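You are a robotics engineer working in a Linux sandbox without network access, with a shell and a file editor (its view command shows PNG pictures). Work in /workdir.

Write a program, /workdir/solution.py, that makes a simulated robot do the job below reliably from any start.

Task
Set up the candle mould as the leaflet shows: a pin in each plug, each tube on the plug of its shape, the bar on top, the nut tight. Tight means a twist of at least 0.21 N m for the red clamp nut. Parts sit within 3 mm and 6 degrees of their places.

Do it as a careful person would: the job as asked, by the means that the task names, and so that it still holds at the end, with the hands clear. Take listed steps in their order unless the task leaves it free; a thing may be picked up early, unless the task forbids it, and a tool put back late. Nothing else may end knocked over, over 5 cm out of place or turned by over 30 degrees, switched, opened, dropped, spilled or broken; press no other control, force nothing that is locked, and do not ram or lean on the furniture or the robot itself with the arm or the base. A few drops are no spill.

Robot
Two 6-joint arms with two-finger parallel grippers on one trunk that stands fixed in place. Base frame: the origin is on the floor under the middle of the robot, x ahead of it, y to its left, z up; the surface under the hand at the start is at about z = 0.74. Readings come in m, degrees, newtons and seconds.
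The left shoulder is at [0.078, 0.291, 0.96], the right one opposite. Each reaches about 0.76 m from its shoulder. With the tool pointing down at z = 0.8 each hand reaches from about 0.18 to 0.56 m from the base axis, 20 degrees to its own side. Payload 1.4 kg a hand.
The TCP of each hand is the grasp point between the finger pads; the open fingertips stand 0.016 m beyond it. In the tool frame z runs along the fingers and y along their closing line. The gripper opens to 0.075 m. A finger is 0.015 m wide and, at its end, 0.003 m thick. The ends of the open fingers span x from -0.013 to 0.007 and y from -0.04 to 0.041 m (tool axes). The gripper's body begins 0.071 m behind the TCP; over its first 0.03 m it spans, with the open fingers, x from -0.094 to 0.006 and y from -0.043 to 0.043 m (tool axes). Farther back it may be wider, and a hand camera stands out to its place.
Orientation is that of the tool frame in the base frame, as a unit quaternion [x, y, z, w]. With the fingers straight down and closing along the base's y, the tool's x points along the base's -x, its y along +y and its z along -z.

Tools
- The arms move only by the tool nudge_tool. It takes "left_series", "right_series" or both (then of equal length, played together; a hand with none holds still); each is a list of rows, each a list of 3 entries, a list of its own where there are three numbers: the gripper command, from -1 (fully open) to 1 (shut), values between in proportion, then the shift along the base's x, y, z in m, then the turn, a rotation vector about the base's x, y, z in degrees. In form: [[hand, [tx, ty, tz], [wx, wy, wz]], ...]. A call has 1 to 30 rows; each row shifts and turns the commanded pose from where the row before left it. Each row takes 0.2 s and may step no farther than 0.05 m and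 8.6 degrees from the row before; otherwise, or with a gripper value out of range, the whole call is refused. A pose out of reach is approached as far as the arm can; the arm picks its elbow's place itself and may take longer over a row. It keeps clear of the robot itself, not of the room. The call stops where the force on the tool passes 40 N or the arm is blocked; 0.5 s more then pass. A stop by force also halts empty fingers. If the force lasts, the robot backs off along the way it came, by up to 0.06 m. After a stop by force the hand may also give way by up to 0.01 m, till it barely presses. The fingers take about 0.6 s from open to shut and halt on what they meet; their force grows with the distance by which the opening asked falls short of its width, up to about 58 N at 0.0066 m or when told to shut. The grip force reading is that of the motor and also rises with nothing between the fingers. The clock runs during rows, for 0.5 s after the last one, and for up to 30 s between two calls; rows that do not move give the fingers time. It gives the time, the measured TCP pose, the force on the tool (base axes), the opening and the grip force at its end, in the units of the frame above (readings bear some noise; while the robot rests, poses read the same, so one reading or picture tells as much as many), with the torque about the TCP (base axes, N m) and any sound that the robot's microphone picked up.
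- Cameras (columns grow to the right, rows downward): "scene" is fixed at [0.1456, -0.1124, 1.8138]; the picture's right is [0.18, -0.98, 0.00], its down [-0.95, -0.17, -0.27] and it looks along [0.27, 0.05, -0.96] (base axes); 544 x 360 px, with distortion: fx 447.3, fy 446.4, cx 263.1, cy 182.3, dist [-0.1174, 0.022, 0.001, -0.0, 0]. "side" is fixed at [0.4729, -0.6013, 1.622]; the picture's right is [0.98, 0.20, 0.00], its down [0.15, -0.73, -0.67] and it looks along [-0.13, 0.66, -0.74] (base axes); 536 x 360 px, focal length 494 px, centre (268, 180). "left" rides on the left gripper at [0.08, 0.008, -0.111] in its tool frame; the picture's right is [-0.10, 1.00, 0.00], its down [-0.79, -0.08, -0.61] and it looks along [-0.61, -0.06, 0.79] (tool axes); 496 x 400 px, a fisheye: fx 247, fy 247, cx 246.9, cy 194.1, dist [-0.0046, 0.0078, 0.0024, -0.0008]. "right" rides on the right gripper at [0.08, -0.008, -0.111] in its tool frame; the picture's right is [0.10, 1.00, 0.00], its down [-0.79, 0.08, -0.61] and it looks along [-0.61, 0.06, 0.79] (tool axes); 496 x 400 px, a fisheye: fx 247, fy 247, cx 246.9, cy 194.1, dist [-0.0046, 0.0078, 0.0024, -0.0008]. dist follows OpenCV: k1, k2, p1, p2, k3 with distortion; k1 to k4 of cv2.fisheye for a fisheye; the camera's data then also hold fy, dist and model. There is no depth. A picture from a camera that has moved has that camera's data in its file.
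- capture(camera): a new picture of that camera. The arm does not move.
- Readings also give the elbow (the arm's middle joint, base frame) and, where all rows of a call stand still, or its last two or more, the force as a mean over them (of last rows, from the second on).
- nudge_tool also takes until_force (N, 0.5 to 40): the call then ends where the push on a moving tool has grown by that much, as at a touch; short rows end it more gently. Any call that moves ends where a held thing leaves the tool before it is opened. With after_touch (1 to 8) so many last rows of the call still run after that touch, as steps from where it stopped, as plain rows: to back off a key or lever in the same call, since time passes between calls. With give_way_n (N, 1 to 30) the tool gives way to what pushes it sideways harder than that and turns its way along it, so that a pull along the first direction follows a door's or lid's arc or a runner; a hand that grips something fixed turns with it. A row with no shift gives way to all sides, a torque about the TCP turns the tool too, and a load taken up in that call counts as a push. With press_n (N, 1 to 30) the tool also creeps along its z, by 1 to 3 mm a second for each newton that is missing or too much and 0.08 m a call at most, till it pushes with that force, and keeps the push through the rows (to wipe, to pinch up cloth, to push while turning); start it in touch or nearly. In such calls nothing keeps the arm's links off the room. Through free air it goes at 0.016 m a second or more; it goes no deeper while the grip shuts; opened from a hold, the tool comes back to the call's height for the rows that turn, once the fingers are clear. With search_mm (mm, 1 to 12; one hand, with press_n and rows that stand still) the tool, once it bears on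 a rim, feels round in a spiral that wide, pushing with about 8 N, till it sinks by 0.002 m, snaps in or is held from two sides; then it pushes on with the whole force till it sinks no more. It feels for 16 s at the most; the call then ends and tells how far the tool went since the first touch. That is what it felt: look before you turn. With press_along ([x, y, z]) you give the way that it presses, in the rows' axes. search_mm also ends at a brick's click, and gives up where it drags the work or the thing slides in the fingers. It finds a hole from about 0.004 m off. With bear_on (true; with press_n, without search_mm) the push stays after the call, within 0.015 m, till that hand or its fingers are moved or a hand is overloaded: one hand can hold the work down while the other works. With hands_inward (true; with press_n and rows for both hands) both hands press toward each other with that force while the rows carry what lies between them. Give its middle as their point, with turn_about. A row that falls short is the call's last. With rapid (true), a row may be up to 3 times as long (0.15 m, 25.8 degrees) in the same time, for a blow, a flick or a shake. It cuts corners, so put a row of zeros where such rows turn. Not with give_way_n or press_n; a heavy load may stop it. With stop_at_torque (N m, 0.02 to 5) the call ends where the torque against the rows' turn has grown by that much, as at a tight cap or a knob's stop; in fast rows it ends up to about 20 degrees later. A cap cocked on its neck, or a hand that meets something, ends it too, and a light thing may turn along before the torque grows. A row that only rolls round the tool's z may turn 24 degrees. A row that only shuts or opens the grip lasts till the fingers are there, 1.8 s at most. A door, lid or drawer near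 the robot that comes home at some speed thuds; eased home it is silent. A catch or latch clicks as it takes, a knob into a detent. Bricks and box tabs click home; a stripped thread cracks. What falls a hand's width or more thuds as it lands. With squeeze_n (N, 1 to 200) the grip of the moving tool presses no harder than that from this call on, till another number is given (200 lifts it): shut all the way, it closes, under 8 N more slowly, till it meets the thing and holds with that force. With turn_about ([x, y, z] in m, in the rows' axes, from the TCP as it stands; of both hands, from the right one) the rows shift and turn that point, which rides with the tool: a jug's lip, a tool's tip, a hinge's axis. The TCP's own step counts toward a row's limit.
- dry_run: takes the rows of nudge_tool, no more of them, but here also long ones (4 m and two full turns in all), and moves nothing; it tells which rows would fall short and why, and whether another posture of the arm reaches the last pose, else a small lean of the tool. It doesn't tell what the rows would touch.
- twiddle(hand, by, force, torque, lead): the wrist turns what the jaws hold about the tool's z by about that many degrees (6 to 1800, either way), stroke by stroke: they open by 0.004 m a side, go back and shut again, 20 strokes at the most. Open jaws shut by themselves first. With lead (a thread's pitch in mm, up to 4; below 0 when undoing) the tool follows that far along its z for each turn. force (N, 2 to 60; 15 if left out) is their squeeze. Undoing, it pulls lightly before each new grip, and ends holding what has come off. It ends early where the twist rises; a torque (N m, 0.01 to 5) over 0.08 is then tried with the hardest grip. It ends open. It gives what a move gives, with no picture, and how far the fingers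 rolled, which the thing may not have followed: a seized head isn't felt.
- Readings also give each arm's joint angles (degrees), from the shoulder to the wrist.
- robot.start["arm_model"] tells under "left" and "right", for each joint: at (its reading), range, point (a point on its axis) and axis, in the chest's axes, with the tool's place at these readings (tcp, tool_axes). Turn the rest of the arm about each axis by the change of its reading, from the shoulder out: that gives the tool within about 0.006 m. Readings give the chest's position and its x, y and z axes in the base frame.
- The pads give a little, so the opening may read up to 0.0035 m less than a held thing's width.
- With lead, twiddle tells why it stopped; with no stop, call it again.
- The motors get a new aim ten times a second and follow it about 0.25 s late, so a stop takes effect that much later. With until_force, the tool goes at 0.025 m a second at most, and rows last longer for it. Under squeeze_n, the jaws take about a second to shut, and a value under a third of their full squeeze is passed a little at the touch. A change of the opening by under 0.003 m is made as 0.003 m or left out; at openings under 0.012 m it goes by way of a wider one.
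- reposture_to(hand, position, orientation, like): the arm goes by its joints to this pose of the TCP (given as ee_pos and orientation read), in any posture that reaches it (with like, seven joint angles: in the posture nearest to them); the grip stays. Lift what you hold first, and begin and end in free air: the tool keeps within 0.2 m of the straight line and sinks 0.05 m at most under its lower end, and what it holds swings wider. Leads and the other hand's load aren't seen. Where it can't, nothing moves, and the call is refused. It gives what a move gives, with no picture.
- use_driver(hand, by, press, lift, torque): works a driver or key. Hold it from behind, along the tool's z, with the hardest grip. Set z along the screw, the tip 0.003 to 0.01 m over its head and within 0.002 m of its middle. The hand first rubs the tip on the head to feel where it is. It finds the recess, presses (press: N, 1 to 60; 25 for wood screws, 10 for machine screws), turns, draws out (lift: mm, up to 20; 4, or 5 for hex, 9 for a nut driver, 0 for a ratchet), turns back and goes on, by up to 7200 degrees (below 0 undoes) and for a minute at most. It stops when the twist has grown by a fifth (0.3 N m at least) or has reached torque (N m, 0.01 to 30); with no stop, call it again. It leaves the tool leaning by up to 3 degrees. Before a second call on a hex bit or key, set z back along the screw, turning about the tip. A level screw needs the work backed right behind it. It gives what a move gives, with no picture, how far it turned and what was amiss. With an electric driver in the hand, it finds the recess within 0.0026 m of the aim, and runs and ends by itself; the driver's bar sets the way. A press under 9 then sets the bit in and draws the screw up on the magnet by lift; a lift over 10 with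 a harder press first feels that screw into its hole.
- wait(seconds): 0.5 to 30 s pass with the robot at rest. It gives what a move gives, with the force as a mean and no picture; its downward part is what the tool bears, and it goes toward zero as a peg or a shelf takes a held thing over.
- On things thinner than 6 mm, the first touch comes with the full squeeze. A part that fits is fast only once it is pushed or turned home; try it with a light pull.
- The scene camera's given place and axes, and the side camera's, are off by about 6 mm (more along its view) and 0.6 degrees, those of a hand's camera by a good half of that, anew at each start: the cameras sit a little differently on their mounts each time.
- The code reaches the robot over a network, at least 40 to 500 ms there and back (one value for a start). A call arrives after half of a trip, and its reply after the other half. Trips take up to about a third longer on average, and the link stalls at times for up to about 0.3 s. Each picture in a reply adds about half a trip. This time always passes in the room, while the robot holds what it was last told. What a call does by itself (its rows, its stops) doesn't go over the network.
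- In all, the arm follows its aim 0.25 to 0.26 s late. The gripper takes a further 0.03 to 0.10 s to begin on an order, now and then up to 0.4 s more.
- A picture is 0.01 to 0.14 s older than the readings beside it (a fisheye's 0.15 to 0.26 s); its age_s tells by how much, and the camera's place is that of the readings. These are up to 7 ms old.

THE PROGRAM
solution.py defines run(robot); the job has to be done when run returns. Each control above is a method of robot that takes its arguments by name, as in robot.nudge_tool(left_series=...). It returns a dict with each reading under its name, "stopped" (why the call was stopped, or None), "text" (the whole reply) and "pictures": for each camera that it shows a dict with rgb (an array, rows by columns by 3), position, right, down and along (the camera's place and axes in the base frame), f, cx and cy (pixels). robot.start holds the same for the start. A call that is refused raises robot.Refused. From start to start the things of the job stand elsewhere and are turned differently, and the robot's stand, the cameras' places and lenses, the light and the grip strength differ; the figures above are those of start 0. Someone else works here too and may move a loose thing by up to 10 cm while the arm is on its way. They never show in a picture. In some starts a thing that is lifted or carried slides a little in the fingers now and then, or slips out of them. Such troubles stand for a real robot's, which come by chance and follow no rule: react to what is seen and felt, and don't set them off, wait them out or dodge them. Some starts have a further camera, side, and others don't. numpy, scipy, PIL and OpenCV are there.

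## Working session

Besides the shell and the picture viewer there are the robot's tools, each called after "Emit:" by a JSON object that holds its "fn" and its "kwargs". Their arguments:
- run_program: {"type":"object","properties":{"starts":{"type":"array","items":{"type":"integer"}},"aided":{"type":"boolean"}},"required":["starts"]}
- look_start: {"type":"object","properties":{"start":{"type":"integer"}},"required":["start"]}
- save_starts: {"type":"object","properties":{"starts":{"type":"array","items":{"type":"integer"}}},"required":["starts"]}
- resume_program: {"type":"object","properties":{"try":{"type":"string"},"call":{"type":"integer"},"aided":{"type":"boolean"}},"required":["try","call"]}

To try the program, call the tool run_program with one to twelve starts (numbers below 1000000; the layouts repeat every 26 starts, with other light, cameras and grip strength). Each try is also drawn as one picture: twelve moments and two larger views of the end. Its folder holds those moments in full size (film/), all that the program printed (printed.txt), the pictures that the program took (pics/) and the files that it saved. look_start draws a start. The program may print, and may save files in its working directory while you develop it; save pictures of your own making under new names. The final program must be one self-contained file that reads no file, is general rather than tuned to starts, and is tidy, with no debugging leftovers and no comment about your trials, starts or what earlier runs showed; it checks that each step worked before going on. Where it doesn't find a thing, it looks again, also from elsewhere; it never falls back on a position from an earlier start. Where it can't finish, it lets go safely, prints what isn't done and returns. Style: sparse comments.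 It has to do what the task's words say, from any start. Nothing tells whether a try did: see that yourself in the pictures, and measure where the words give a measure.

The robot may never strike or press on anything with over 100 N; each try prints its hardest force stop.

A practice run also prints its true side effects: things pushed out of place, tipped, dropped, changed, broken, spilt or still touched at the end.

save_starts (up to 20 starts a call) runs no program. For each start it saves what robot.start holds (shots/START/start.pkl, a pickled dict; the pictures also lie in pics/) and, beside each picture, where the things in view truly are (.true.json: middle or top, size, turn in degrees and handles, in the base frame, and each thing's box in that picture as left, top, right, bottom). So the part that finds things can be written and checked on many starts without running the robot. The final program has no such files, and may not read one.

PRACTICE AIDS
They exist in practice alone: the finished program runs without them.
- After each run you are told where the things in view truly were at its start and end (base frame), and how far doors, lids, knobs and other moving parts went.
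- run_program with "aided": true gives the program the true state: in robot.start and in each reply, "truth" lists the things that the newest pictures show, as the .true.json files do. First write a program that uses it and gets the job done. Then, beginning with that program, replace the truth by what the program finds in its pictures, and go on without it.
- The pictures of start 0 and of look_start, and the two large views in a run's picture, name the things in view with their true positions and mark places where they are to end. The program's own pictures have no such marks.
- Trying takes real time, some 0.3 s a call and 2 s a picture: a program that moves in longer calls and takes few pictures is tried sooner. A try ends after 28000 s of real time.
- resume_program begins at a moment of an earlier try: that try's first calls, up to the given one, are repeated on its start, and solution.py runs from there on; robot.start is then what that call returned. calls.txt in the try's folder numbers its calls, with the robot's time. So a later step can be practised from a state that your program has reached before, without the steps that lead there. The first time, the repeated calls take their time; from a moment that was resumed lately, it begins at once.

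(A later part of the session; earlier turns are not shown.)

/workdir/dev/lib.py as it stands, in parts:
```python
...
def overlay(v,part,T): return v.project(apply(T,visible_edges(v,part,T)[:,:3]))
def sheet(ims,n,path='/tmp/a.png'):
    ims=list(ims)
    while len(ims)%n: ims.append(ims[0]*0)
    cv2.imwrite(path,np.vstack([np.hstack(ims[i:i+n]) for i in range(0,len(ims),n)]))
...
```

Emit:
{"fn": "run_program", "kwargs": {"starts": [104,105,106,107,108,109,110,111,112,113,114,115]}}

```text
start 104: the program ran to its end; ended at 1063 s after 437 calls; force stops 0; side effects: none; picture: runs/034_start104/film.png
truly, at the start (base frame, m): wick pin middle [0.395, -0.145, 0.793], turned -57.0 degrees; wick pin middle [0.425, -0.126, 0.793], turned -57.0 degrees; wick pin middle [0.455, -0.106, 0.793], turned -57.0 degrees; wick pin middle [0.485, -0.087, 0.793], turned -57.0 degrees; round mould tube middle [0.568, 0.186, 0.775], turned 140.0 degrees; square mould tube middle [0.353, 0.316, 0.775], turned 22.0 degrees; oval mould tube middle [0.565, 0.085, 0.775], turned -101.0 degrees; hexagonal mould tube middle [0.517, 0.406, 0.775], turned 115.0 degrees; wick bar middle [0.331, 0.132, 0.745], turned 83.0 degrees; red clamp nut middle [0.558, -0.028, 0.747], turned -121.0 degrees; indigo ring tile middle [0.349, -0.415, 0.754], turned -82.0 degrees; orange ring tile middle [0.349, -0.327, 0.754], turned -82.0 degrees; magenta ring tile middle [0.423, -0.415, 0.754], turned -98.0 degrees; yellow ring tile middle [0.423, -0.327, 0.754], turned -98.0 degrees; green ring tile middle [0.349, -0.239, 0.754], turned -98.0 degrees; vermilion ring tile middle [0.497, -0.415, 0.754], turned -94.0 degrees
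truly, at the end (base frame, m): wick pin middle [0.48, 0.246, 0.805], turned -18.0 degrees; wick pin middle [0.48, 0.189, 0.805], turned -31.0 degrees; wick pin middle [0.481, 0.102, 0.805], turned -15.0 degrees; wick pin middle [0.481, 0.046, 0.805], turned -30.0 degrees; round mould tube middle [0.48, 0.245, 0.795], turned 65.0 degrees; square mould tube middle [0.48, 0.189, 0.795], turned -90.0 degrees; oval mould tube middle [0.48, 0.101, 0.795], turned -90.0 degrees; hexagonal mould tube middle [0.48, 0.045, 0.795], turned 30.0 degrees; wick bar middle [0.48, 0.146, 0.835], turned 90.0 degrees; red clamp nut middle [0.48, 0.145, 0.847], turned 174.0 degrees; indigo ring tile middle [0.349, -0.415, 0.754], turned -82.0 degrees; magenta ring tile middle [0.423, -0.415, 0.754], turned -98.0 degrees; orange ring tile middle [0.349, -0.327, 0.754], turned -82.0 degrees; yellow ring tile middle [0.423, -0.327, 0.754], turned -98.0 degrees; vermilion ring tile middle [0.497, -0.415, 0.754], turned -94.0 degrees; green ring tile middle [0.349, -0.239, 0.754], turned -98.0 degrees
The mould is set up and the nut is tight.

start 105: the program ran to its end; ended at 1087 s after 465 calls; force stops 0; side effects: none; picture: runs/034_start105/film.png
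truly, at the start (base frame, m): wick pin middle [0.406, -0.287, 0.793], turned -97.0 degrees; wick pin middle [0.442, -0.291, 0.793], turned -97.0 degrees; wick pin middle [0.478, -0.295, 0.793], turned -97.0 degrees; wick pin middle [0.514, -0.299, 0.793], turned -97.0 degrees; round mould tube middle [0.6, 0.209, 0.775], turned -155.0 degrees; square mould tube middle [0.518, 0.173, 0.775], turned 175.0 degrees; oval mould tube middle [0.39, 0.217, 0.775], turned 42.0 degrees; hexagonal mould tube middle [0.573, 0.089, 0.775], turned -1.0 degrees; wick bar middle [0.358, -0.043, 0.745], turned -78.0 degrees; red clamp nut middle [0.324, -0.246, 0.747], turned -68.0 degrees; wick pin block middle [0.459, -0.291, 0.753], turned -97.0 degrees; green ring tile middle [0.349, -0.439, 0.754], turned -98.0 degrees; candle mould base middle [0.48, -0.055, 0.796], turned -90.0 degrees; teal ring tile middle [0.423, -0.439, 0.754], turned -86.0 degrees; violet ring tile middle [0.497, -0.439, 0.754], turned -90.0 degrees; orange ring tile middle [0.349, -0.527, 0.754], turned -82.0 degrees
truly, at the end (base frame, m): wick pin middle [0.479, 0.046, 0.805], turned -48.0 degrees; wick pin middle [0.479, -0.01, 0.805], turned -75.0 degrees; wick pin middle [0.481, -0.098, 0.805], turned -76.0 degrees; wick pin middle [0.481, -0.154, 0.805], turned -90.0 degrees; round mould tube middle [0.48, 0.045, 0.795], turned 146.0 degrees; square mould tube middle [0.48, -0.011, 0.795], turned 90.0 degrees; oval mould tube middle [0.48, -0.099, 0.795], turned 89.0 degrees; hexagonal mould tube middle [0.48, -0.155, 0.795], turned -31.0 degrees; wick bar middle [0.48, -0.054, 0.835], turned -89.0 degrees; red clamp nut middle [0.48, -0.055, 0.847], turned 20.0 degrees; orange ring tile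 middle [0.349, -0.527, 0.754], turned -82.0 degrees; green ring tile middle [0.349, -0.439, 0.754], turned -98.0 degrees; indigo ring tile middle [0.349, -0.615, 0.754], turned -82.0 degrees; yellow ring tile middle [0.423, -0.527, 0.754], turned -98.0 degrees; teal ring tile middle [0.423, -0.439, 0.754], turned -86.0 degrees; magenta ring tile middle [0.423, -0.615, 0.754], turned -98.0 degrees
The mould is set up and the nut is tight.

start 106: the program ran to its end; ended at 1143 s after 506 calls; force stops 0; side effects: none; picture: runs/034_start106/film.png
truly, at the start (base frame, m): wick pin middle [0.38, -0.137, 0.793], turned -91.0 degrees; wick pin middle [0.416, -0.138, 0.793], turned -91.0 degrees; wick pin middle [0.452, -0.139, 0.793], turned -91.0 degrees; wick pin middle [0.488, -0.14, 0.793], turned -91.0 degrees; round mould tube middle [0.436, 0.225, 0.775], turned -139.0 degrees; square mould tube middle [0.642, 0.305, 0.775], turned 155.0 degrees; oval mould tube middle [0.561, 0.245, 0.775], turned -8.0 degrees; hexagonal mould tube middle [0.485, 0.305, 0.775], turned -118.0 degrees; wick bar middle [0.374, 0.048, 0.745], turned 98.0 degrees; red clamp nut middle [0.607, -0.093, 0.747], turned -137.0 degrees; orange ring tile middle [0.399, -0.427, 0.754], turned -82.0 degrees; indigo ring tile middle [0.399, -0.515, 0.754], turned -82.0 degrees; green ring tile middle [0.399, -0.339, 0.754], turned -98.0 degrees; yellow ring tile middle [0.473, -0.427, 0.754], turned -98.0 degrees; magenta ring tile middle [0.473, -0.515, 0.754], turned -98.0 degrees; teal ring tile middle [0.473, -0.339, 0.754], turned -86.0 degrees
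truly, at the end (base frame, m): wick pin middle [0.529, 0.145, 0.805], turned -72.0 degrees; wick pin middle [0.529, 0.088, 0.805], turned -75.0 degrees; wick pin middle [0.53, 0.0, 0.805], turned -81.0 degrees; wick pin middle [0.531, -0.056, 0.805], turned -60.0 degrees; round mould tube middle [0.53, 0.145, 0.795], turned 160.0 degrees; square mould tube middle [0.53, 0.089, 0.795], turned 90.0 degrees; oval mould tube middle [0.53, 0.001, 0.795], turned 90.0 degrees; hexagonal mould tube middle [0.53, -0.055, 0.795], turned -89.0 degrees; wick bar middle [0.53, 0.044, 0.835], turned -90.0 degrees; red clamp nut middle [0.53, 0.045, 0.847], turned -140.0 degrees; indigo ring tile middle [0.399, -0.515, 0.754], turned -82.0 degrees; orange ring tile middle [0.399, -0.427, 0.754], turned -82.0 degrees; green ring tile middle [0.399, -0.339, 0.754], turned -98.0 degrees; magenta ring tile middle [0.473, -0.515, 0.754], turned -98.0 degrees; yellow ring tile middle [0.473, -0.427, 0.754], turned -98.0 degrees; teal ring tile middle [0.473, -0.339, 0.754], turned -86.0 degrees
The mould is set up and the nut is tight.

start 107: the program ran to its end; ended at 1186 s after 455 calls; force stops 0; side effects: none; picture: runs/034_start107/film.png
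truly, at the start (base frame, m): wick pin middle [0.44, -0.191, 0.793], turned -96.0 degrees; wick pin middle [0.476, -0.195, 0.793], turned -96.0 degrees; wick pin middle [0.512, -0.198, 0.793], turned -96.0 degrees; wick pin middle [0.548, -0.202, 0.793], turned -96.0 degrees; round mould tube middle [0.472, 0.197, 0.775], turned -5.0 degrees; square mould tube middle [0.542, 0.207, 0.775], turned -42.0 degrees; oval mould tube middle [0.619, 0.004, 0.775], turned 122.0 degrees; hexagonal mould tube middle [0.384, 0.259, 0.775], turned -27.0 degrees; wick bar middle [0.374, -0.087, 0.745], turned -98.0 degrees; red clamp nut middle [0.477, -0.28, 0.747], turned -178.0 degrees; orange ring tile middle [0.399, -0.477, 0.754], turned -82.0 degrees; indigo ring tile middle [0.399, -0.565, 0.754], turned -82.0 degrees; green ring tile middle [0.399, -0.389, 0.754], turned -98.0 degrees; yellow ring tile middle [0.473, -0.477, 0.754], turned -98.0 degrees; magenta ring tile middle [0.473, -0.565, 0.754], turned -98.0 degrees; teal ring tile middle [0.473, -0.389, 0.754], turned -86.0 degrees
truly, at the end (base frame, m): wick pin middle [0.531, -0.104, 0.805], turned -69.0 degrees; wick pin middle [0.531, -0.048, 0.805], turned -79.0 degrees; wick pin middle [0.53, 0.038, 0.805], turned -88.0 degrees; wick pin middle [0.53, 0.095, 0.805], turned -74.0 degrees; round mould tube middle [0.53, 0.095, 0.795], turned -79.0 degrees; square mould tube middle [0.531, 0.039, 0.795], turned 0.0 degrees; oval mould tube middle [0.53, -0.049, 0.795], turned 92.0 degrees; hexagonal mould tube middle [0.53, -0.105, 0.795], turned -31.0 degrees; wick bar middle [0.531, -0.004, 0.835], turned 90.0 degrees; red clamp nut middle [0.53, -0.005, 0.847], turned -134.0 degrees; orange ring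 tile middle [0.399, -0.477, 0.754], turned -82.0 degrees; indigo ring tile middle [0.399, -0.565, 0.754], turned -82.0 degrees; green ring tile middle [0.399, -0.389, 0.754], turned -98.0 degrees; yellow ring tile middle [0.473, -0.477, 0.754], turned -98.0 degrees; magenta ring tile middle [0.473, -0.565, 0.754], turned -98.0 degrees; teal ring tile middle [0.473, -0.389, 0.754], turned -86.0 degrees
The mould is set up and the nut is tight.

start 108: the program ran to its end; ended at 1102 s after 506 calls; force stops 0; side effects: none; picture: runs/034_start108/film.png
truly, at the start (base frame, m): wick pin middle [0.376, -0.024, 0.793], turned -145.0 degrees; wick pin middle [0.397, -0.053, 0.793], turned -145.0 degrees; wick pin middle [0.418, -0.083, 0.793], turned -145.0 degrees; wick pin middle [0.438, -0.112, 0.793], turned -145.0 degrees; round mould tube middle [0.398, 0.075, 0.775], turned 152.0 degrees; square mould tube middle [0.769, 0.143, 0.775], turned 98.0 degrees; oval mould tube middle [0.537, -0.127, 0.775], turned -49.0 degrees; hexagonal mould tube middle [0.742, 0.239, 0.775], turned 11.0 degrees; wick bar middle [0.567, 0.135, 0.745], turned -131.0 degrees; red clamp nut middle [0.596, -0.069, 0.747], turned -112.0 degrees; leaflet middle [0.22, -0.644, 0.873], turned -135.0 degrees; amber ring tile middle [0.252, -0.414, 0.754], turned -135.0 degrees; vermilion ring tile middle [0.2, -0.362, 0.754], turned -139.0 degrees; blue ring tile middle [0.314, -0.352, 0.754], turned -139.0 degrees; lime ring tile middle [0.262, -0.3, 0.754], turned -135.0 degrees; magenta ring tile middle [0.147, -0.31, 0.754], turned -143.0 degrees
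truly, at the end (base frame, m): wick pin middle [0.653, 0.118, 0.805], turned -120.0 degrees; wick pin middle [0.613, 0.078, 0.805], turned -119.0 degrees; wick pin middle [0.55, 0.016, 0.805], turned -125.0 degrees; wick pin middle [0.51, -0.023, 0.805], turned -136.0 degrees; round mould tube middle [0.653, 0.117, 0.795], turned 92.0 degrees; square mould tube middle [0.613, 0.077, 0.795], turned 45.0 degrees; oval mould tube middle [0.55, 0.016, 0.795], turned 43.0 degrees; hexagonal mould tube middle [0.511, -0.024, 0.795], turned 45.0 degrees; wick bar middle [0.582, 0.047, 0.835], turned -135.0 degrees; red clamp nut middle [0.582, 0.046, 0.847], turned -86.0 degrees; leaflet middle [0.22, -0.644, 0.873], turned -135.0 degrees; amber ring tile middle [0.252, -0.414, 0.754], turned -135.0 degrees; vermilion ring tile middle [0.2, -0.362, 0.754], turned -139.0 degrees; blue ring tile middle [0.314, -0.352, 0.754], turned -139.0 degrees; lime ring tile middle [0.262, -0.3, 0.754], turned -135.0 degrees; leaflet middle [0.335, -0.809, 0.873], turned 45.0 degrees
The mould is set up and the nut is tight.

start 109: the program ran to its end; ended at 983 s after 429 calls; force stops 0; side effects: none; picture: runs/034_start109/film.png
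truly, at the start (base frame, m): wick pin middle [0.408, -0.15, 0.793], turned -96.0 degrees; wick pin middle [0.444, -0.153, 0.793], turned -96.0 degrees; wick pin middle [0.479, -0.157, 0.793], turned -96.0 degrees; wick pin middle [0.515, -0.16, 0.793], turned -96.0 degrees; round mould tube middle [0.525, 0.236, 0.775], turned 152.0 degrees; square mould tube middle [0.573, 0.317, 0.775], turned 62.0 degrees; oval mould tube middle [0.355, 0.279, 0.775], turned -74.0 degrees; hexagonal mould tube middle [0.443, 0.245, 0.775], turned -5.0 degrees; wick bar middle [0.327, 0.081, 0.745], turned 81.0 degrees; red clamp nut middle [0.571, -0.272, 0.747], turned 48.0 degrees; orange ring tile middle [0.349, -0.427, 0.754], turned -82.0 degrees; indigo ring tile middle [0.349, -0.515, 0.754], turned -82.0 degrees; green ring tile middle [0.349, -0.339, 0.754], turned -98.0 degrees; yellow ring tile middle [0.423, -0.427, 0.754], turned -98.0 degrees; magenta ring tile middle [0.423, -0.515, 0.754], turned -98.0 degrees; teal ring tile middle [0.423, -0.339, 0.754], turned -86.0 degrees
truly, at the end (base frame, m): wick pin middle [0.479, -0.056, 0.805], turned -60.0 degrees; wick pin middle [0.479, 0.0, 0.805], turned -58.0 degrees; wick pin middle [0.479, 0.088, 0.805], turned -91.0 degrees; wick pin middle [0.48, 0.144, 0.805], turned -76.0 degrees; round mould tube middle [0.48, 0.145, 0.795], turned 77.0 degrees; square mould tube middle [0.48, 0.089, 0.795], turned 0.0 degrees; oval mould tube middle [0.48, 0.001, 0.795], turned -90.0 degrees; hexagonal mould tube middle [0.48, -0.055, 0.795], turned -30.0 degrees; wick bar middle [0.48, 0.044, 0.835], turned 90.0 degrees; red clamp nut middle [0.48, 0.045, 0.847], turned 103.0 degrees; indigo ring tile middle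 [0.349, -0.515, 0.754], turned -82.0 degrees; orange ring tile middle [0.349, -0.427, 0.754], turned -82.0 degrees; green ring tile middle [0.349, -0.339, 0.754], turned -98.0 degrees; magenta ring tile middle [0.423, -0.515, 0.754], turned -98.0 degrees; yellow ring tile middle [0.423, -0.427, 0.754], turned -98.0 degrees; teal ring tile middle [0.423, -0.339, 0.754], turned -86.0 degrees
The mould is set up and the nut is tight.

start 110: the program ran to its end; ended at 1001 s after 406 calls; force stops 0; side effects: none; picture: runs/034_start110/film.png
truly, at the start (base frame, m): wick pin middle [0.397, -0.196, 0.793], turned -73.0 degrees; wick pin middle [0.431, -0.185, 0.793], turned -73.0 degrees; wick pin middle [0.466, -0.175, 0.793], turned -73.0 degrees; wick pin middle [0.5, -0.164, 0.793], turned -73.0 degrees; round mould tube middle [0.351, 0.289, 0.775], turned 129.0 degrees; square mould tube middle [0.597, 0.311, 0.775], turned -159.0 degrees; oval mould tube middle [0.358, 0.221, 0.775], turned 87.0 degrees; hexagonal mould tube middle [0.454, 0.245, 0.775], turned -25.0 degrees; wick bar middle [0.395, 0.036, 0.745], turned -90.0 degrees; red clamp nut middle [0.325, 0.135, 0.747], turned 92.0 degrees; orange ring tile middle [0.349, -0.427, 0.754], turned -82.0 degrees; indigo ring tile middle [0.349, -0.515, 0.754], turned -82.0 degrees; green ring tile middle [0.349, -0.339, 0.754], turned -98.0 degrees; yellow ring tile middle [0.423, -0.427, 0.754], turned -98.0 degrees; magenta ring tile middle [0.423, -0.515, 0.754], turned -98.0 degrees; teal ring tile middle [0.423, -0.339, 0.754], turned -86.0 degrees
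truly, at the end (base frame, m): wick pin middle [0.482, 0.146, 0.805], turned -43.0 degrees; wick pin middle [0.481, 0.089, 0.805], turned -74.0 degrees; wick pin middle [0.481, 0.002, 0.805], turned -60.0 degrees; wick pin middle [0.48, -0.055, 0.805], turned -60.0 degrees; round mould tube middle [0.48, 0.145, 0.795], turned 39.0 degrees; square mould tube middle [0.48, 0.089, 0.795], turned 90.0 degrees; oval mould tube middle [0.48, 0.002, 0.795], turned 90.0 degrees; hexagonal mould tube middle [0.48, -0.055, 0.795], turned -91.0 degrees; wick bar middle [0.481, 0.045, 0.835], turned -90.0 degrees; red clamp nut middle [0.48, 0.046, 0.847], turned 37.0 degrees; indigo ring tile middle [0.349, -0.515, 0.754], turned -82.0 degrees; orange ring tile middle [0.349, -0.427, 0.754], turned -82.0 degrees; magenta ring tile middle [0.423, -0.515, 0.754], turned -98.0 degrees; green ring tile middle [0.349, -0.339, 0.754], turned -98.0 degrees; yellow ring tile middle [0.423, -0.427, 0.754], turned -98.0 degrees; teal ring tile middle [0.423, -0.339, 0.754], turned -86.0 degrees
The mould is set up and the nut is tight.

start 111: the program ran to its end; ended at 1055 s after 468 calls; force stops 0; side effects: none; picture: runs/034_start111/film.png
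truly, at the start (base frame, m): wick pin middle [0.403, -0.18, 0.793], turned -110.0 degrees; wick pin middle [0.437, -0.193, 0.793], turned -110.0 degrees; wick pin middle [0.47, -0.205, 0.793], turned -110.0 degrees; wick pin middle [0.504, -0.218, 0.793], turned -110.0 degrees; round mould tube middle [0.564, 0.079, 0.775], turned 177.0 degrees; square mould tube middle [0.385, 0.258, 0.775], turned -17.0 degrees; oval mould tube middle [0.678, 0.303, 0.775], turned -87.0 degrees; hexagonal mould tube middle [0.509, 0.267, 0.775], turned 140.0 degrees; wick bar middle [0.384, -0.004, 0.745], turned -82.0 degrees; red clamp nut middle [0.568, 0.002, 0.747], turned 162.0 degrees; orange ring tile middle [0.349, -0.427, 0.754], turned -82.0 degrees; indigo ring tile middle [0.349, -0.515, 0.754], turned -82.0 degrees; green ring tile middle [0.349, -0.339, 0.754], turned -98.0 degrees; yellow ring tile middle [0.423, -0.427, 0.754], turned -98.0 degrees; magenta ring tile middle [0.423, -0.515, 0.754], turned -98.0 degrees; teal ring tile middle [0.423, -0.339, 0.754], turned -86.0 degrees
truly, at the end (base frame, m): wick pin middle [0.48, 0.144, 0.805], turned -91.0 degrees; wick pin middle [0.48, 0.088, 0.805], turned -90.0 degrees; round mould tube middle [0.48, 0.145, 0.795], turned 101.0 degrees; square mould tube middle [0.48, 0.089, 0.795], turned -90.0 degrees; oval mould tube middle [0.48, 0.001, 0.795], turned -90.0 degrees; hexagonal mould tube middle [0.48, -0.055, 0.795], turned 90.0 degrees; wick bar middle [0.48, 0.045, 0.835], turned -90.0 degrees; red clamp nut middle [0.48, 0.045, 0.847], turned -173.0 degrees; indigo ring tile middle [0.349, -0.515, 0.754], turned -82.0 degrees; orange ring tile middle [0.349, -0.427, 0.754], turned -82.0 degrees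; magenta ring tile middle [0.423, -0.515, 0.754], turned -98.0 degrees; green ring tile middle [0.349, -0.339, 0.754], turned -98.0 degrees; yellow ring tile middle [0.423, -0.427, 0.754], turned -98.0 degrees; teal ring tile middle [0.423, -0.339, 0.754], turned -86.0 degrees; vermilion ring tile middle [0.497, -0.515, 0.754], turned -94.0 degrees; lime ring tile middle [0.497, -0.427, 0.754], turned -90.0 degrees
The mould is set up and the nut is tight.

start 112: the program ran to its end; ended at 980 s after 426 calls; force stops 0; side effects: none; picture: runs/034_start112/film.png
truly, at the start (base frame, m): wick pin middle [0.364, -0.192, 0.793], turned -102.0 degrees; wick pin middle [0.399, -0.199, 0.793], turned -102.0 degrees; wick pin middle [0.434, -0.207, 0.793], turned -102.0 degrees; wick pin middle [0.47, -0.214, 0.793], turned -102.0 degrees; round mould tube middle [0.432, 0.268, 0.775], turned 111.0 degrees; square mould tube middle [0.552, 0.245, 0.775], turned -58.0 degrees; oval mould tube middle [0.553, 0.171, 0.775], turned -105.0 degrees; hexagonal mould tube middle [0.351, 0.221, 0.775], turned -87.0 degrees; wick bar middle [0.352, 0.035, 0.745], turned -83.0 degrees; red clamp nut middle [0.541, -0.261, 0.747], turned 30.0 degrees; orange ring tile middle [0.349, -0.477, 0.754], turned -82.0 degrees; green ring tile middle [0.349, -0.389, 0.754], turned -98.0 degrees; indigo ring tile middle [0.349, -0.565, 0.754], turned -82.0 degrees; yellow ring tile middle [0.423, -0.477, 0.754], turned -98.0 degrees; teal ring tile middle [0.423, -0.389, 0.754], turned -86.0 degrees; magenta ring tile middle [0.423, -0.565, 0.754], turned -98.0 degrees
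truly, at the end (base frame, m): wick pin middle [0.479, -0.106, 0.805], turned -61.0 degrees; wick pin middle [0.479, -0.05, 0.805], turned -80.0 degrees; wick pin middle [0.48, 0.038, 0.805], turned -75.0 degrees; wick pin middle [0.481, 0.094, 0.805], turned -91.0 degrees; round mould tube middle [0.48, 0.095, 0.795], turned 21.0 degrees; square mould tube middle [0.48, 0.039, 0.795], turned -90.0 degrees; oval mould tube middle [0.48, -0.049, 0.795], turned -89.0 degrees; hexagonal mould tube middle [0.48, -0.105, 0.795], turned -90.0 degrees; wick bar middle [0.479, -0.006, 0.835], turned -90.0 degrees; red clamp nut middle [0.48, -0.005, 0.847], turned 79.0 degrees; orange ring tile middle [0.349, -0.477, 0.754], turned -82.0 degrees; indigo ring tile middle [0.349, -0.565, 0.754], turned -82.0 degrees; green ring tile middle [0.349, -0.389, 0.754], turned -98.0 degrees; yellow ring tile middle [0.423, -0.477, 0.754], turned -98.0 degrees; magenta ring tile middle [0.423, -0.565, 0.754], turned -98.0 degrees; teal ring tile middle [0.423, -0.389, 0.754], turned -86.0 degrees
The mould is set up and the nut is tight.

start 113: the program ran to its end; ended at 884 s after 415 calls; force stops 0; side effects: none; picture: runs/034_start113/film.png
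truly, at the start (base frame, m): wick pin middle [0.377, -0.147, 0.793], turned -99.0 degrees; wick pin middle [0.413, -0.152, 0.793], turned -99.0 degrees; wick pin middle [0.448, -0.158, 0.793], turned -99.0 degrees; wick pin middle [0.484, -0.164, 0.793], turned -99.0 degrees; round mould tube middle [0.564, 0.143, 0.775], turned -28.0 degrees; square mould tube middle [0.407, 0.326, 0.775], turned -100.0 degrees; oval mould tube middle [0.552, 0.276, 0.775], turned 174.0 degrees; hexagonal mould tube middle [0.338, 0.215, 0.775], turned -46.0 degrees; wick bar middle [0.357, 0.033, 0.745], turned -101.0 degrees; red clamp nut middle [0.562, -0.145, 0.747], turned 150.0 degrees; orange ring tile middle [0.349, -0.427, 0.754], turned -82.0 degrees; indigo ring tile middle [0.349, -0.515, 0.754], turned -82.0 degrees; green ring tile middle [0.349, -0.339, 0.754], turned -98.0 degrees; yellow ring tile middle [0.423, -0.427, 0.754], turned -98.0 degrees; magenta ring tile middle [0.423, -0.515, 0.754], turned -98.0 degrees; teal ring tile middle [0.423, -0.339, 0.754], turned -86.0 degrees
truly, at the end (base frame, m): wick pin middle [0.48, 0.144, 0.805], turned -46.0 degrees; wick pin middle [0.48, 0.089, 0.805], turned -77.0 degrees; wick pin middle [0.481, 0.0, 0.805], turned -63.0 degrees; wick pin middle [0.481, -0.056, 0.805], turned -91.0 degrees; round mould tube middle [0.48, 0.145, 0.795], turned -104.0 degrees; square mould tube middle [0.481, 0.089, 0.795], turned 180.0 degrees; oval mould tube middle [0.48, 0.001, 0.795], turned 89.0 degrees; hexagonal mould tube middle [0.481, -0.055, 0.795], turned -30.0 degrees; wick bar middle [0.481, 0.044, 0.835], turned -90.0 degrees; red clamp nut middle [0.48, 0.045, 0.847], turned -172.0 degrees; indigo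 ring tile middle [0.349, -0.515, 0.754], turned -82.0 degrees; orange ring tile middle [0.349, -0.427, 0.754], turned -82.0 degrees; green ring tile middle [0.349, -0.339, 0.754], turned -98.0 degrees; magenta ring tile middle [0.423, -0.515, 0.754], turned -98.0 degrees; yellow ring tile middle [0.423, -0.427, 0.754], turned -98.0 degrees; teal ring tile middle [0.423, -0.339, 0.754], turned -86.0 degrees
The mould is set up and the nut is tight.

start 114: the program ran to its end; ended at 1297 s after 500 calls; force stops 0; side effects: none; picture: runs/034_start114/film.png
truly, at the start (base frame, m): wick pin middle [0.393, -0.204, 0.793], turned -86.0 degrees; wick pin middle [0.429, -0.202, 0.793], turned -86.0 degrees; wick pin middle [0.465, -0.199, 0.793], turned -86.0 degrees; wick pin middle [0.5, -0.196, 0.793], turned -86.0 degrees; round mould tube middle [0.464, 0.187, 0.775], turned 4.0 degrees; square mould tube middle [0.542, 0.257, 0.775], turned 46.0 degrees; oval mould tube middle [0.609, 0.227, 0.775], turned 6.0 degrees; hexagonal mould tube middle [0.393, 0.26, 0.775], turned 113.0 degrees; wick bar middle [0.424, -0.008, 0.745], turned -104.0 degrees; red clamp nut middle [0.615, 0.01, 0.747], turned -66.0 degrees; orange ring tile middle [0.399, -0.477, 0.754], turned -82.0 degrees; green ring tile middle [0.399, -0.389, 0.754], turned -98.0 degrees; indigo ring tile middle [0.399, -0.565, 0.754], turned -82.0 degrees; yellow ring tile middle [0.473, -0.477, 0.754], turned -98.0 degrees; teal ring tile middle [0.473, -0.389, 0.754], turned -86.0 degrees; magenta ring tile middle [0.473, -0.565, 0.754], turned -98.0 degrees
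truly, at the end (base frame, m): wick pin middle [0.53, 0.095, 0.805], turned -46.0 degrees; wick pin middle [0.529, 0.038, 0.805], turned -58.0 degrees; wick pin middle [0.529, -0.048, 0.805], turned -80.0 degrees; round mould tube middle [0.53, 0.095, 0.795], turned -56.0 degrees; square mould tube middle [0.53, 0.039, 0.795], turned 0.0 degrees; oval mould tube middle [0.529, -0.049, 0.795], turned 89.0 degrees; hexagonal mould tube middle [0.53, -0.105, 0.795], turned 90.0 degrees; wick bar middle [0.529, -0.004, 0.835], turned -90.0 degrees; red clamp nut middle [0.53, -0.005, 0.847], turned -59.0 degrees; orange ring tile middle [0.399, -0.477, 0.754], turned -82.0 degrees; indigo ring tile middle [0.399, -0.565, 0.754], turned -82.0 degrees; green ring tile middle [0.399, -0.389, 0.754], turned -98.0 degrees; yellow ring tile middle [0.473, -0.477, 0.754], turned -98.0 degrees; magenta ring tile middle [0.473, -0.565, 0.754], turned -98.0 degrees; teal ring tile middle [0.473, -0.389, 0.754], turned -86.0 degrees; lime ring tile middle [0.547, -0.477, 0.754], turned -90.0 degrees
The mould is set up and the nut is tight.

start 115: the program ran to its end; ended at 1040 s after 450 calls; force stops 0; side effects: none; picture: runs/034_start115/film.png
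truly, at the start (base frame, m): wick pin middle [0.363, -0.157, 0.793], turned -103.0 degrees; wick pin middle [0.398, -0.165, 0.793], turned -103.0 degrees; wick pin middle [0.433, -0.174, 0.793], turned -103.0 degrees; wick pin middle [0.468, -0.182, 0.793], turned -103.0 degrees; round mould tube middle [0.475, 0.302, 0.775], turned 59.0 degrees; square mould tube middle [0.332, 0.223, 0.775], turned 30.0 degrees; oval mould tube middle [0.439, 0.224, 0.775], turned -131.0 degrees; hexagonal mould tube middle [0.322, 0.32, 0.775], turned -173.0 degrees; wick bar middle [0.392, 0.041, 0.745], turned -91.0 degrees; red clamp nut middle [0.321, -0.006, 0.747], turned 49.0 degrees; wick pin block middle [0.415, -0.168, 0.753], turned -103.0 degrees; candle mould base middle [0.48, 0.045, 0.796], turned -90.0 degrees; green ring tile middle [0.349, -0.339, 0.754], turned -98.0 degrees; teal ring tile middle [0.423, -0.339, 0.754], turned -86.0 degrees; violet ring tile middle [0.497, -0.339, 0.754], turned -90.0 degrees; orange ring tile middle [0.349, -0.427, 0.754], turned -82.0 degrees
truly, at the end (base frame, m): wick pin middle [0.48, 0.145, 0.805], turned -43.0 degrees; wick pin middle [0.481, 0.089, 0.805], turned -74.0 degrees; wick pin middle [0.481, 0.001, 0.805], turned -63.0 degrees; wick pin middle [0.48, -0.056, 0.805], turned -90.0 degrees; round mould tube middle [0.48, 0.145, 0.795], turned -46.0 degrees; square mould tube middle [0.48, 0.089, 0.795], turned 0.0 degrees; oval mould tube middle [0.48, 0.001, 0.795], turned 90.0 degrees; hexagonal mould tube middle [0.48, -0.055, 0.795], turned 90.0 degrees; wick bar middle [0.481, 0.045, 0.835], turned -90.0 degrees; red clamp nut middle [0.48, 0.045, 0.847], turned 38.0 degrees; indigo ring tile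 middle [0.349, -0.515, 0.754], turned -82.0 degrees; orange ring tile middle [0.349, -0.427, 0.754], turned -82.0 degrees; green ring tile middle [0.349, -0.339, 0.754], turned -98.0 degrees; magenta ring tile middle [0.423, -0.515, 0.754], turned -98.0 degrees; yellow ring tile middle [0.423, -0.427, 0.754], turned -98.0 degrees; teal ring tile middle [0.423, -0.339, 0.754], turned -86.0 degrees
The mould is set up and the nut is tight.
```

```bash
cd /workdir; cmp solution.py dev/final_a.py && echo same; ls runs/034_start111 runs/034_start111/film; ls runs/034_start111/pics | tail -8; tail -25 runs/034_start111/calls.txt | cut -c1-260; cat runs/034_start111/printed.txt; cat dev/endv.py
```

```text
same
runs/034_start111:
calls.txt
film
film.png
pics
printed.txt
solution.py

runs/034_start111/film:
00_0s.png
01_31s.png
02_99s.png
03_141s.png
04_220s.png
05_302s.png
06_429s.png
07_546s.png
08_649s.png
09_766s.png
10_949s.png
11_1055s.png
367_left.json
367_left.png
370_left.json
370_left.png
372_left.json
372_left.png
513_left.json
513_left.png
444 1000.8 s nudge_tool
445 1002.9 s nudge_tool
446 1005.0 s nudge_tool
447 1007.1 s nudge_tool
448 1009.2 s nudge_tool
449 1011.4 s nudge_tool
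450 1012.5 s nudge_tool
451 1016.8 s nudge_tool
452 1018.2 s nudge_tool
453 1020.3 s nudge_tool
454 1022.5 s nudge_tool
455 1024.6 s nudge_tool
456 1026.7 s nudge_tool
457 1028.8 s nudge_tool
458 1029.9 s nudge_tool
459 1034.2 s nudge_tool
460 1035.5 s nudge_tool
461 1037.7 s nudge_tool
462 1039.8 s nudge_tool
463 1041.9 s nudge_tool
464 1043.4 s nudge_tool
465 1044.7 s nudge_tool
466 1047.9 s nudge_tool
467 1048.0 s capture
468 1055.0 s nudge_tool
The mould is set up and the nut is tight.
"""endv.py RUN...: last hand view of each run, brightened"""
from show import *
ims=[]
for run in sys.argv[1:]:
    d=sorted(glob.glob(f'/workdir/runs/{run}*'),key=len)[0]; log,_=pickle.load(open(d+'/log.pkl','rb'))
    p=dict(list([r for n,k,r in log if n=='capture' and k['camera']!='scene'][-1]['pictures'].values())[0]); p['rgb']=cv2.imdecode(p['rgb'],1)
    ims.append(draw(View(p),[],1.3,(247,175,496,250),run,.75))
sheet(ims,3)
```

View /workdir/runs/034_start111/film.png

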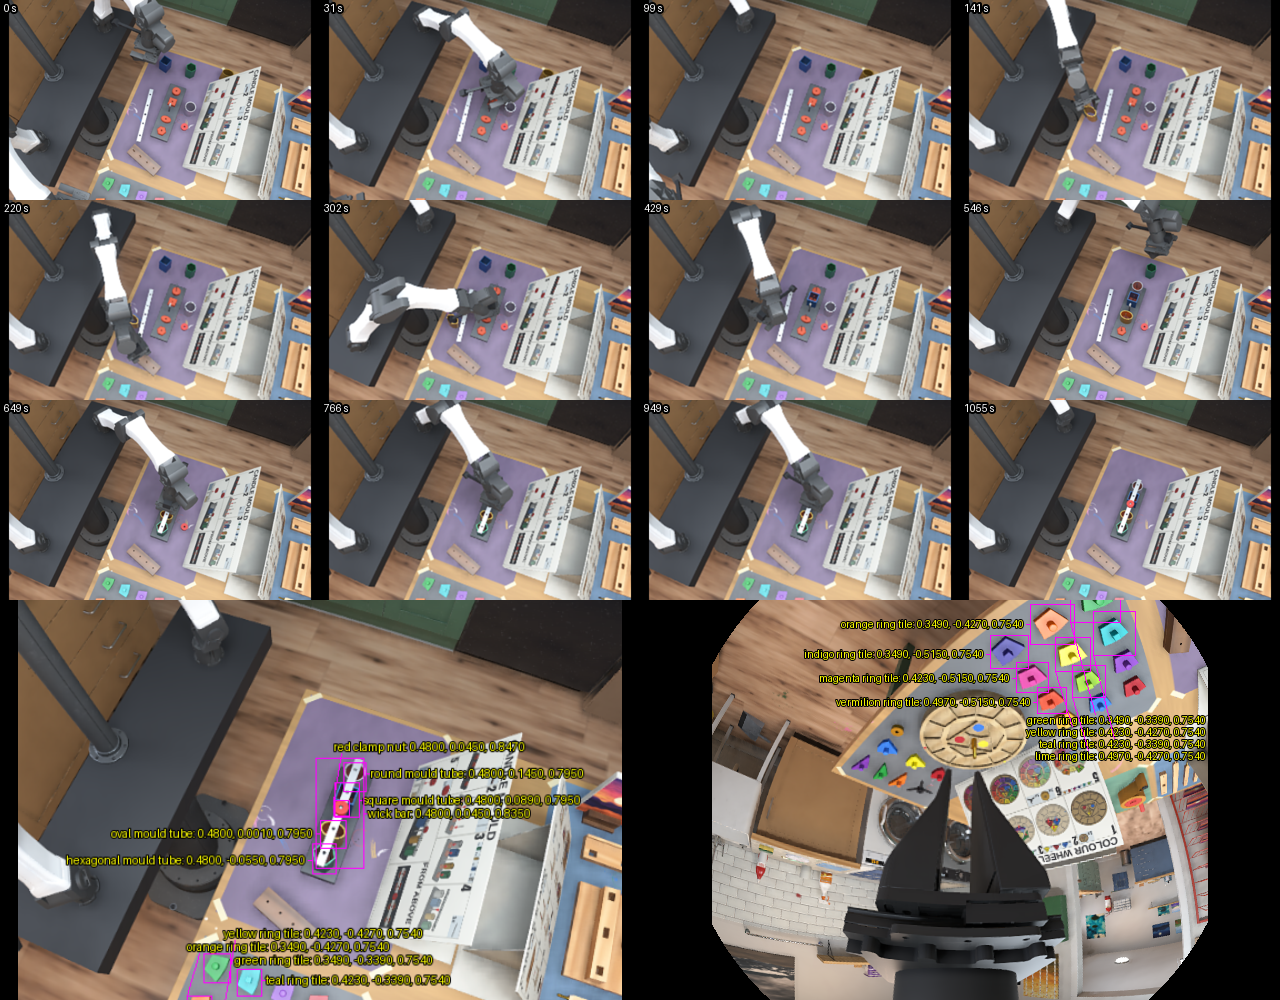

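```bash
cd /workdir; cat > dev/endp.py <<'E'
"""endp.py RUN...: last hand picture of each run (from pics/), brightened"""
import sys,glob,cv2,numpy as np
ims=[]
for d in sys.argv[1:]:
    f=[p for p in sorted(glob.glob(f'/workdir/runs/{d}/pics/*.png')) if 'scene' not in p and 'side' not in p][-1]
    im=cv2.imread(f)[50:290]
    im=(255*(im/255.)**.75).astype(np.uint8)
    im=cv2.resize(im,None,fx=1.5,fy=1.5,interpolation=cv2.INTER_CUBIC)
    cv2.putText(im,d,(5,20),0,.6,(0,255,255),2); ims.append(im)
while len(ims)%2: ims.append(0*ims[0])
cv2.imwrite('/tmp/a.png',np.vstack([np.hstack(ims[i:i+2]) for i in range(0,len(ims),2)]))
E
python3 dev/endp.py 034_start111 034_start114 034_start104 034_start108; ls runs/034_start114/pics | tail -12
```

```text
409_right.json
409_right.png
412_right.json
412_right.png
424_right.json
424_right.png
427_right.json
427_right.png
429_right.json
429_right.png
552_right.json
552_right.png
```

View /tmp/a.png

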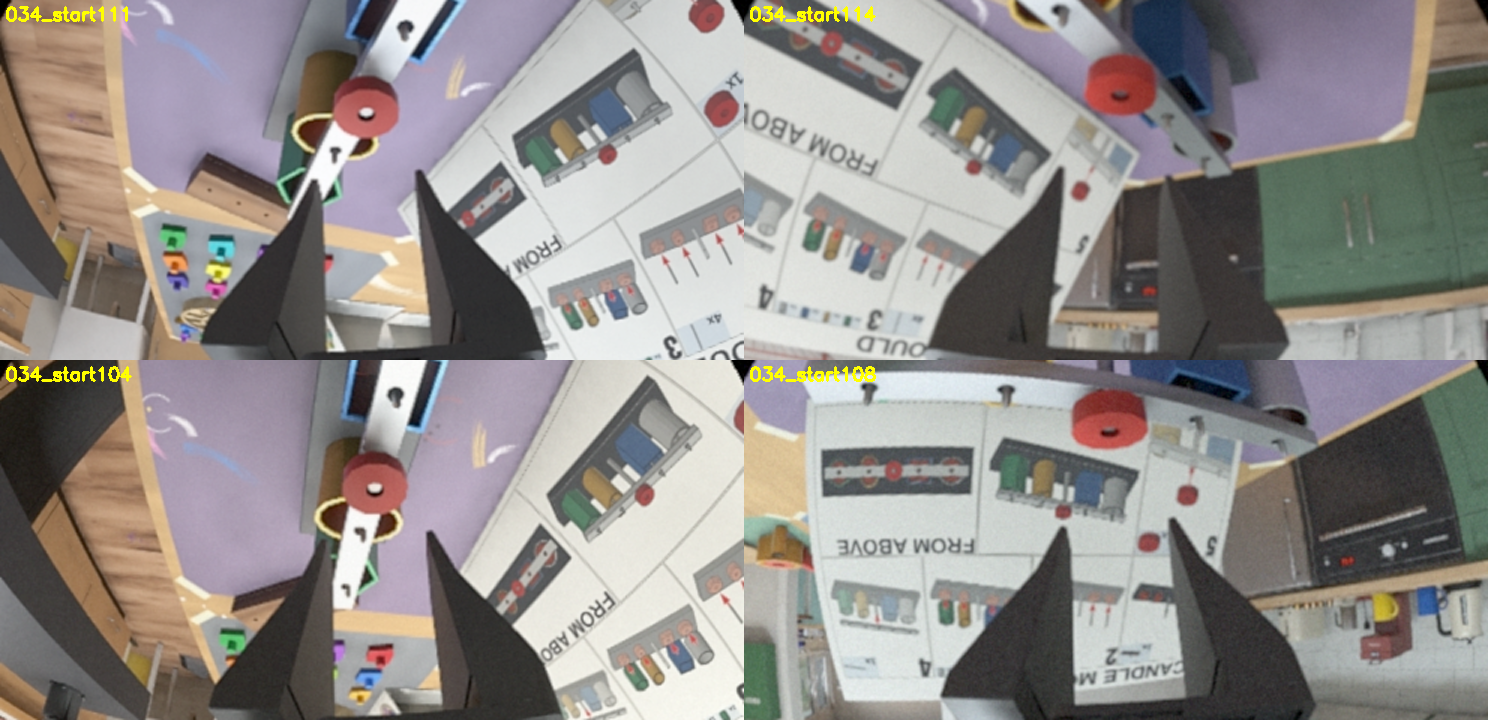

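```bash
cd /workdir; python3 - <<'E'
import glob,cv2,numpy as np
ims=[]
for d in ['034_start111','034_start114']:
    fs=[p for p in sorted(glob.glob(f'runs/{d}/pics/*.png')) if 'scene' not in p and 'side' not in p][-9:-1]
    print([f.split('/')[-1] for f in fs])
    for f in fs:
        im=cv2.imread(f)[0:300]
        im=(255*(im/255.)**.75).astype(np.uint8)
        cv2.putText(im,d[-3:]+' '+f.split('/')[-1],(5,290),0,.5,(0,255,255),1); ims.append(im)
cv2.imwrite('/tmp/a.png',np.vstack([np.hstack(ims[i:i+4]) for i in range(0,len(ims),4)]))
E
```

```text
['346_left.png', '348_left.png', '352_left.png', '354_left.png', '356_left.png', '367_left.png', '370_left.png', '372_left.png']
['397_right.png', '403_right.png', '407_right.png', '409_right.png', '412_right.png', '424_right.png', '427_right.png', '429_right.png']
```

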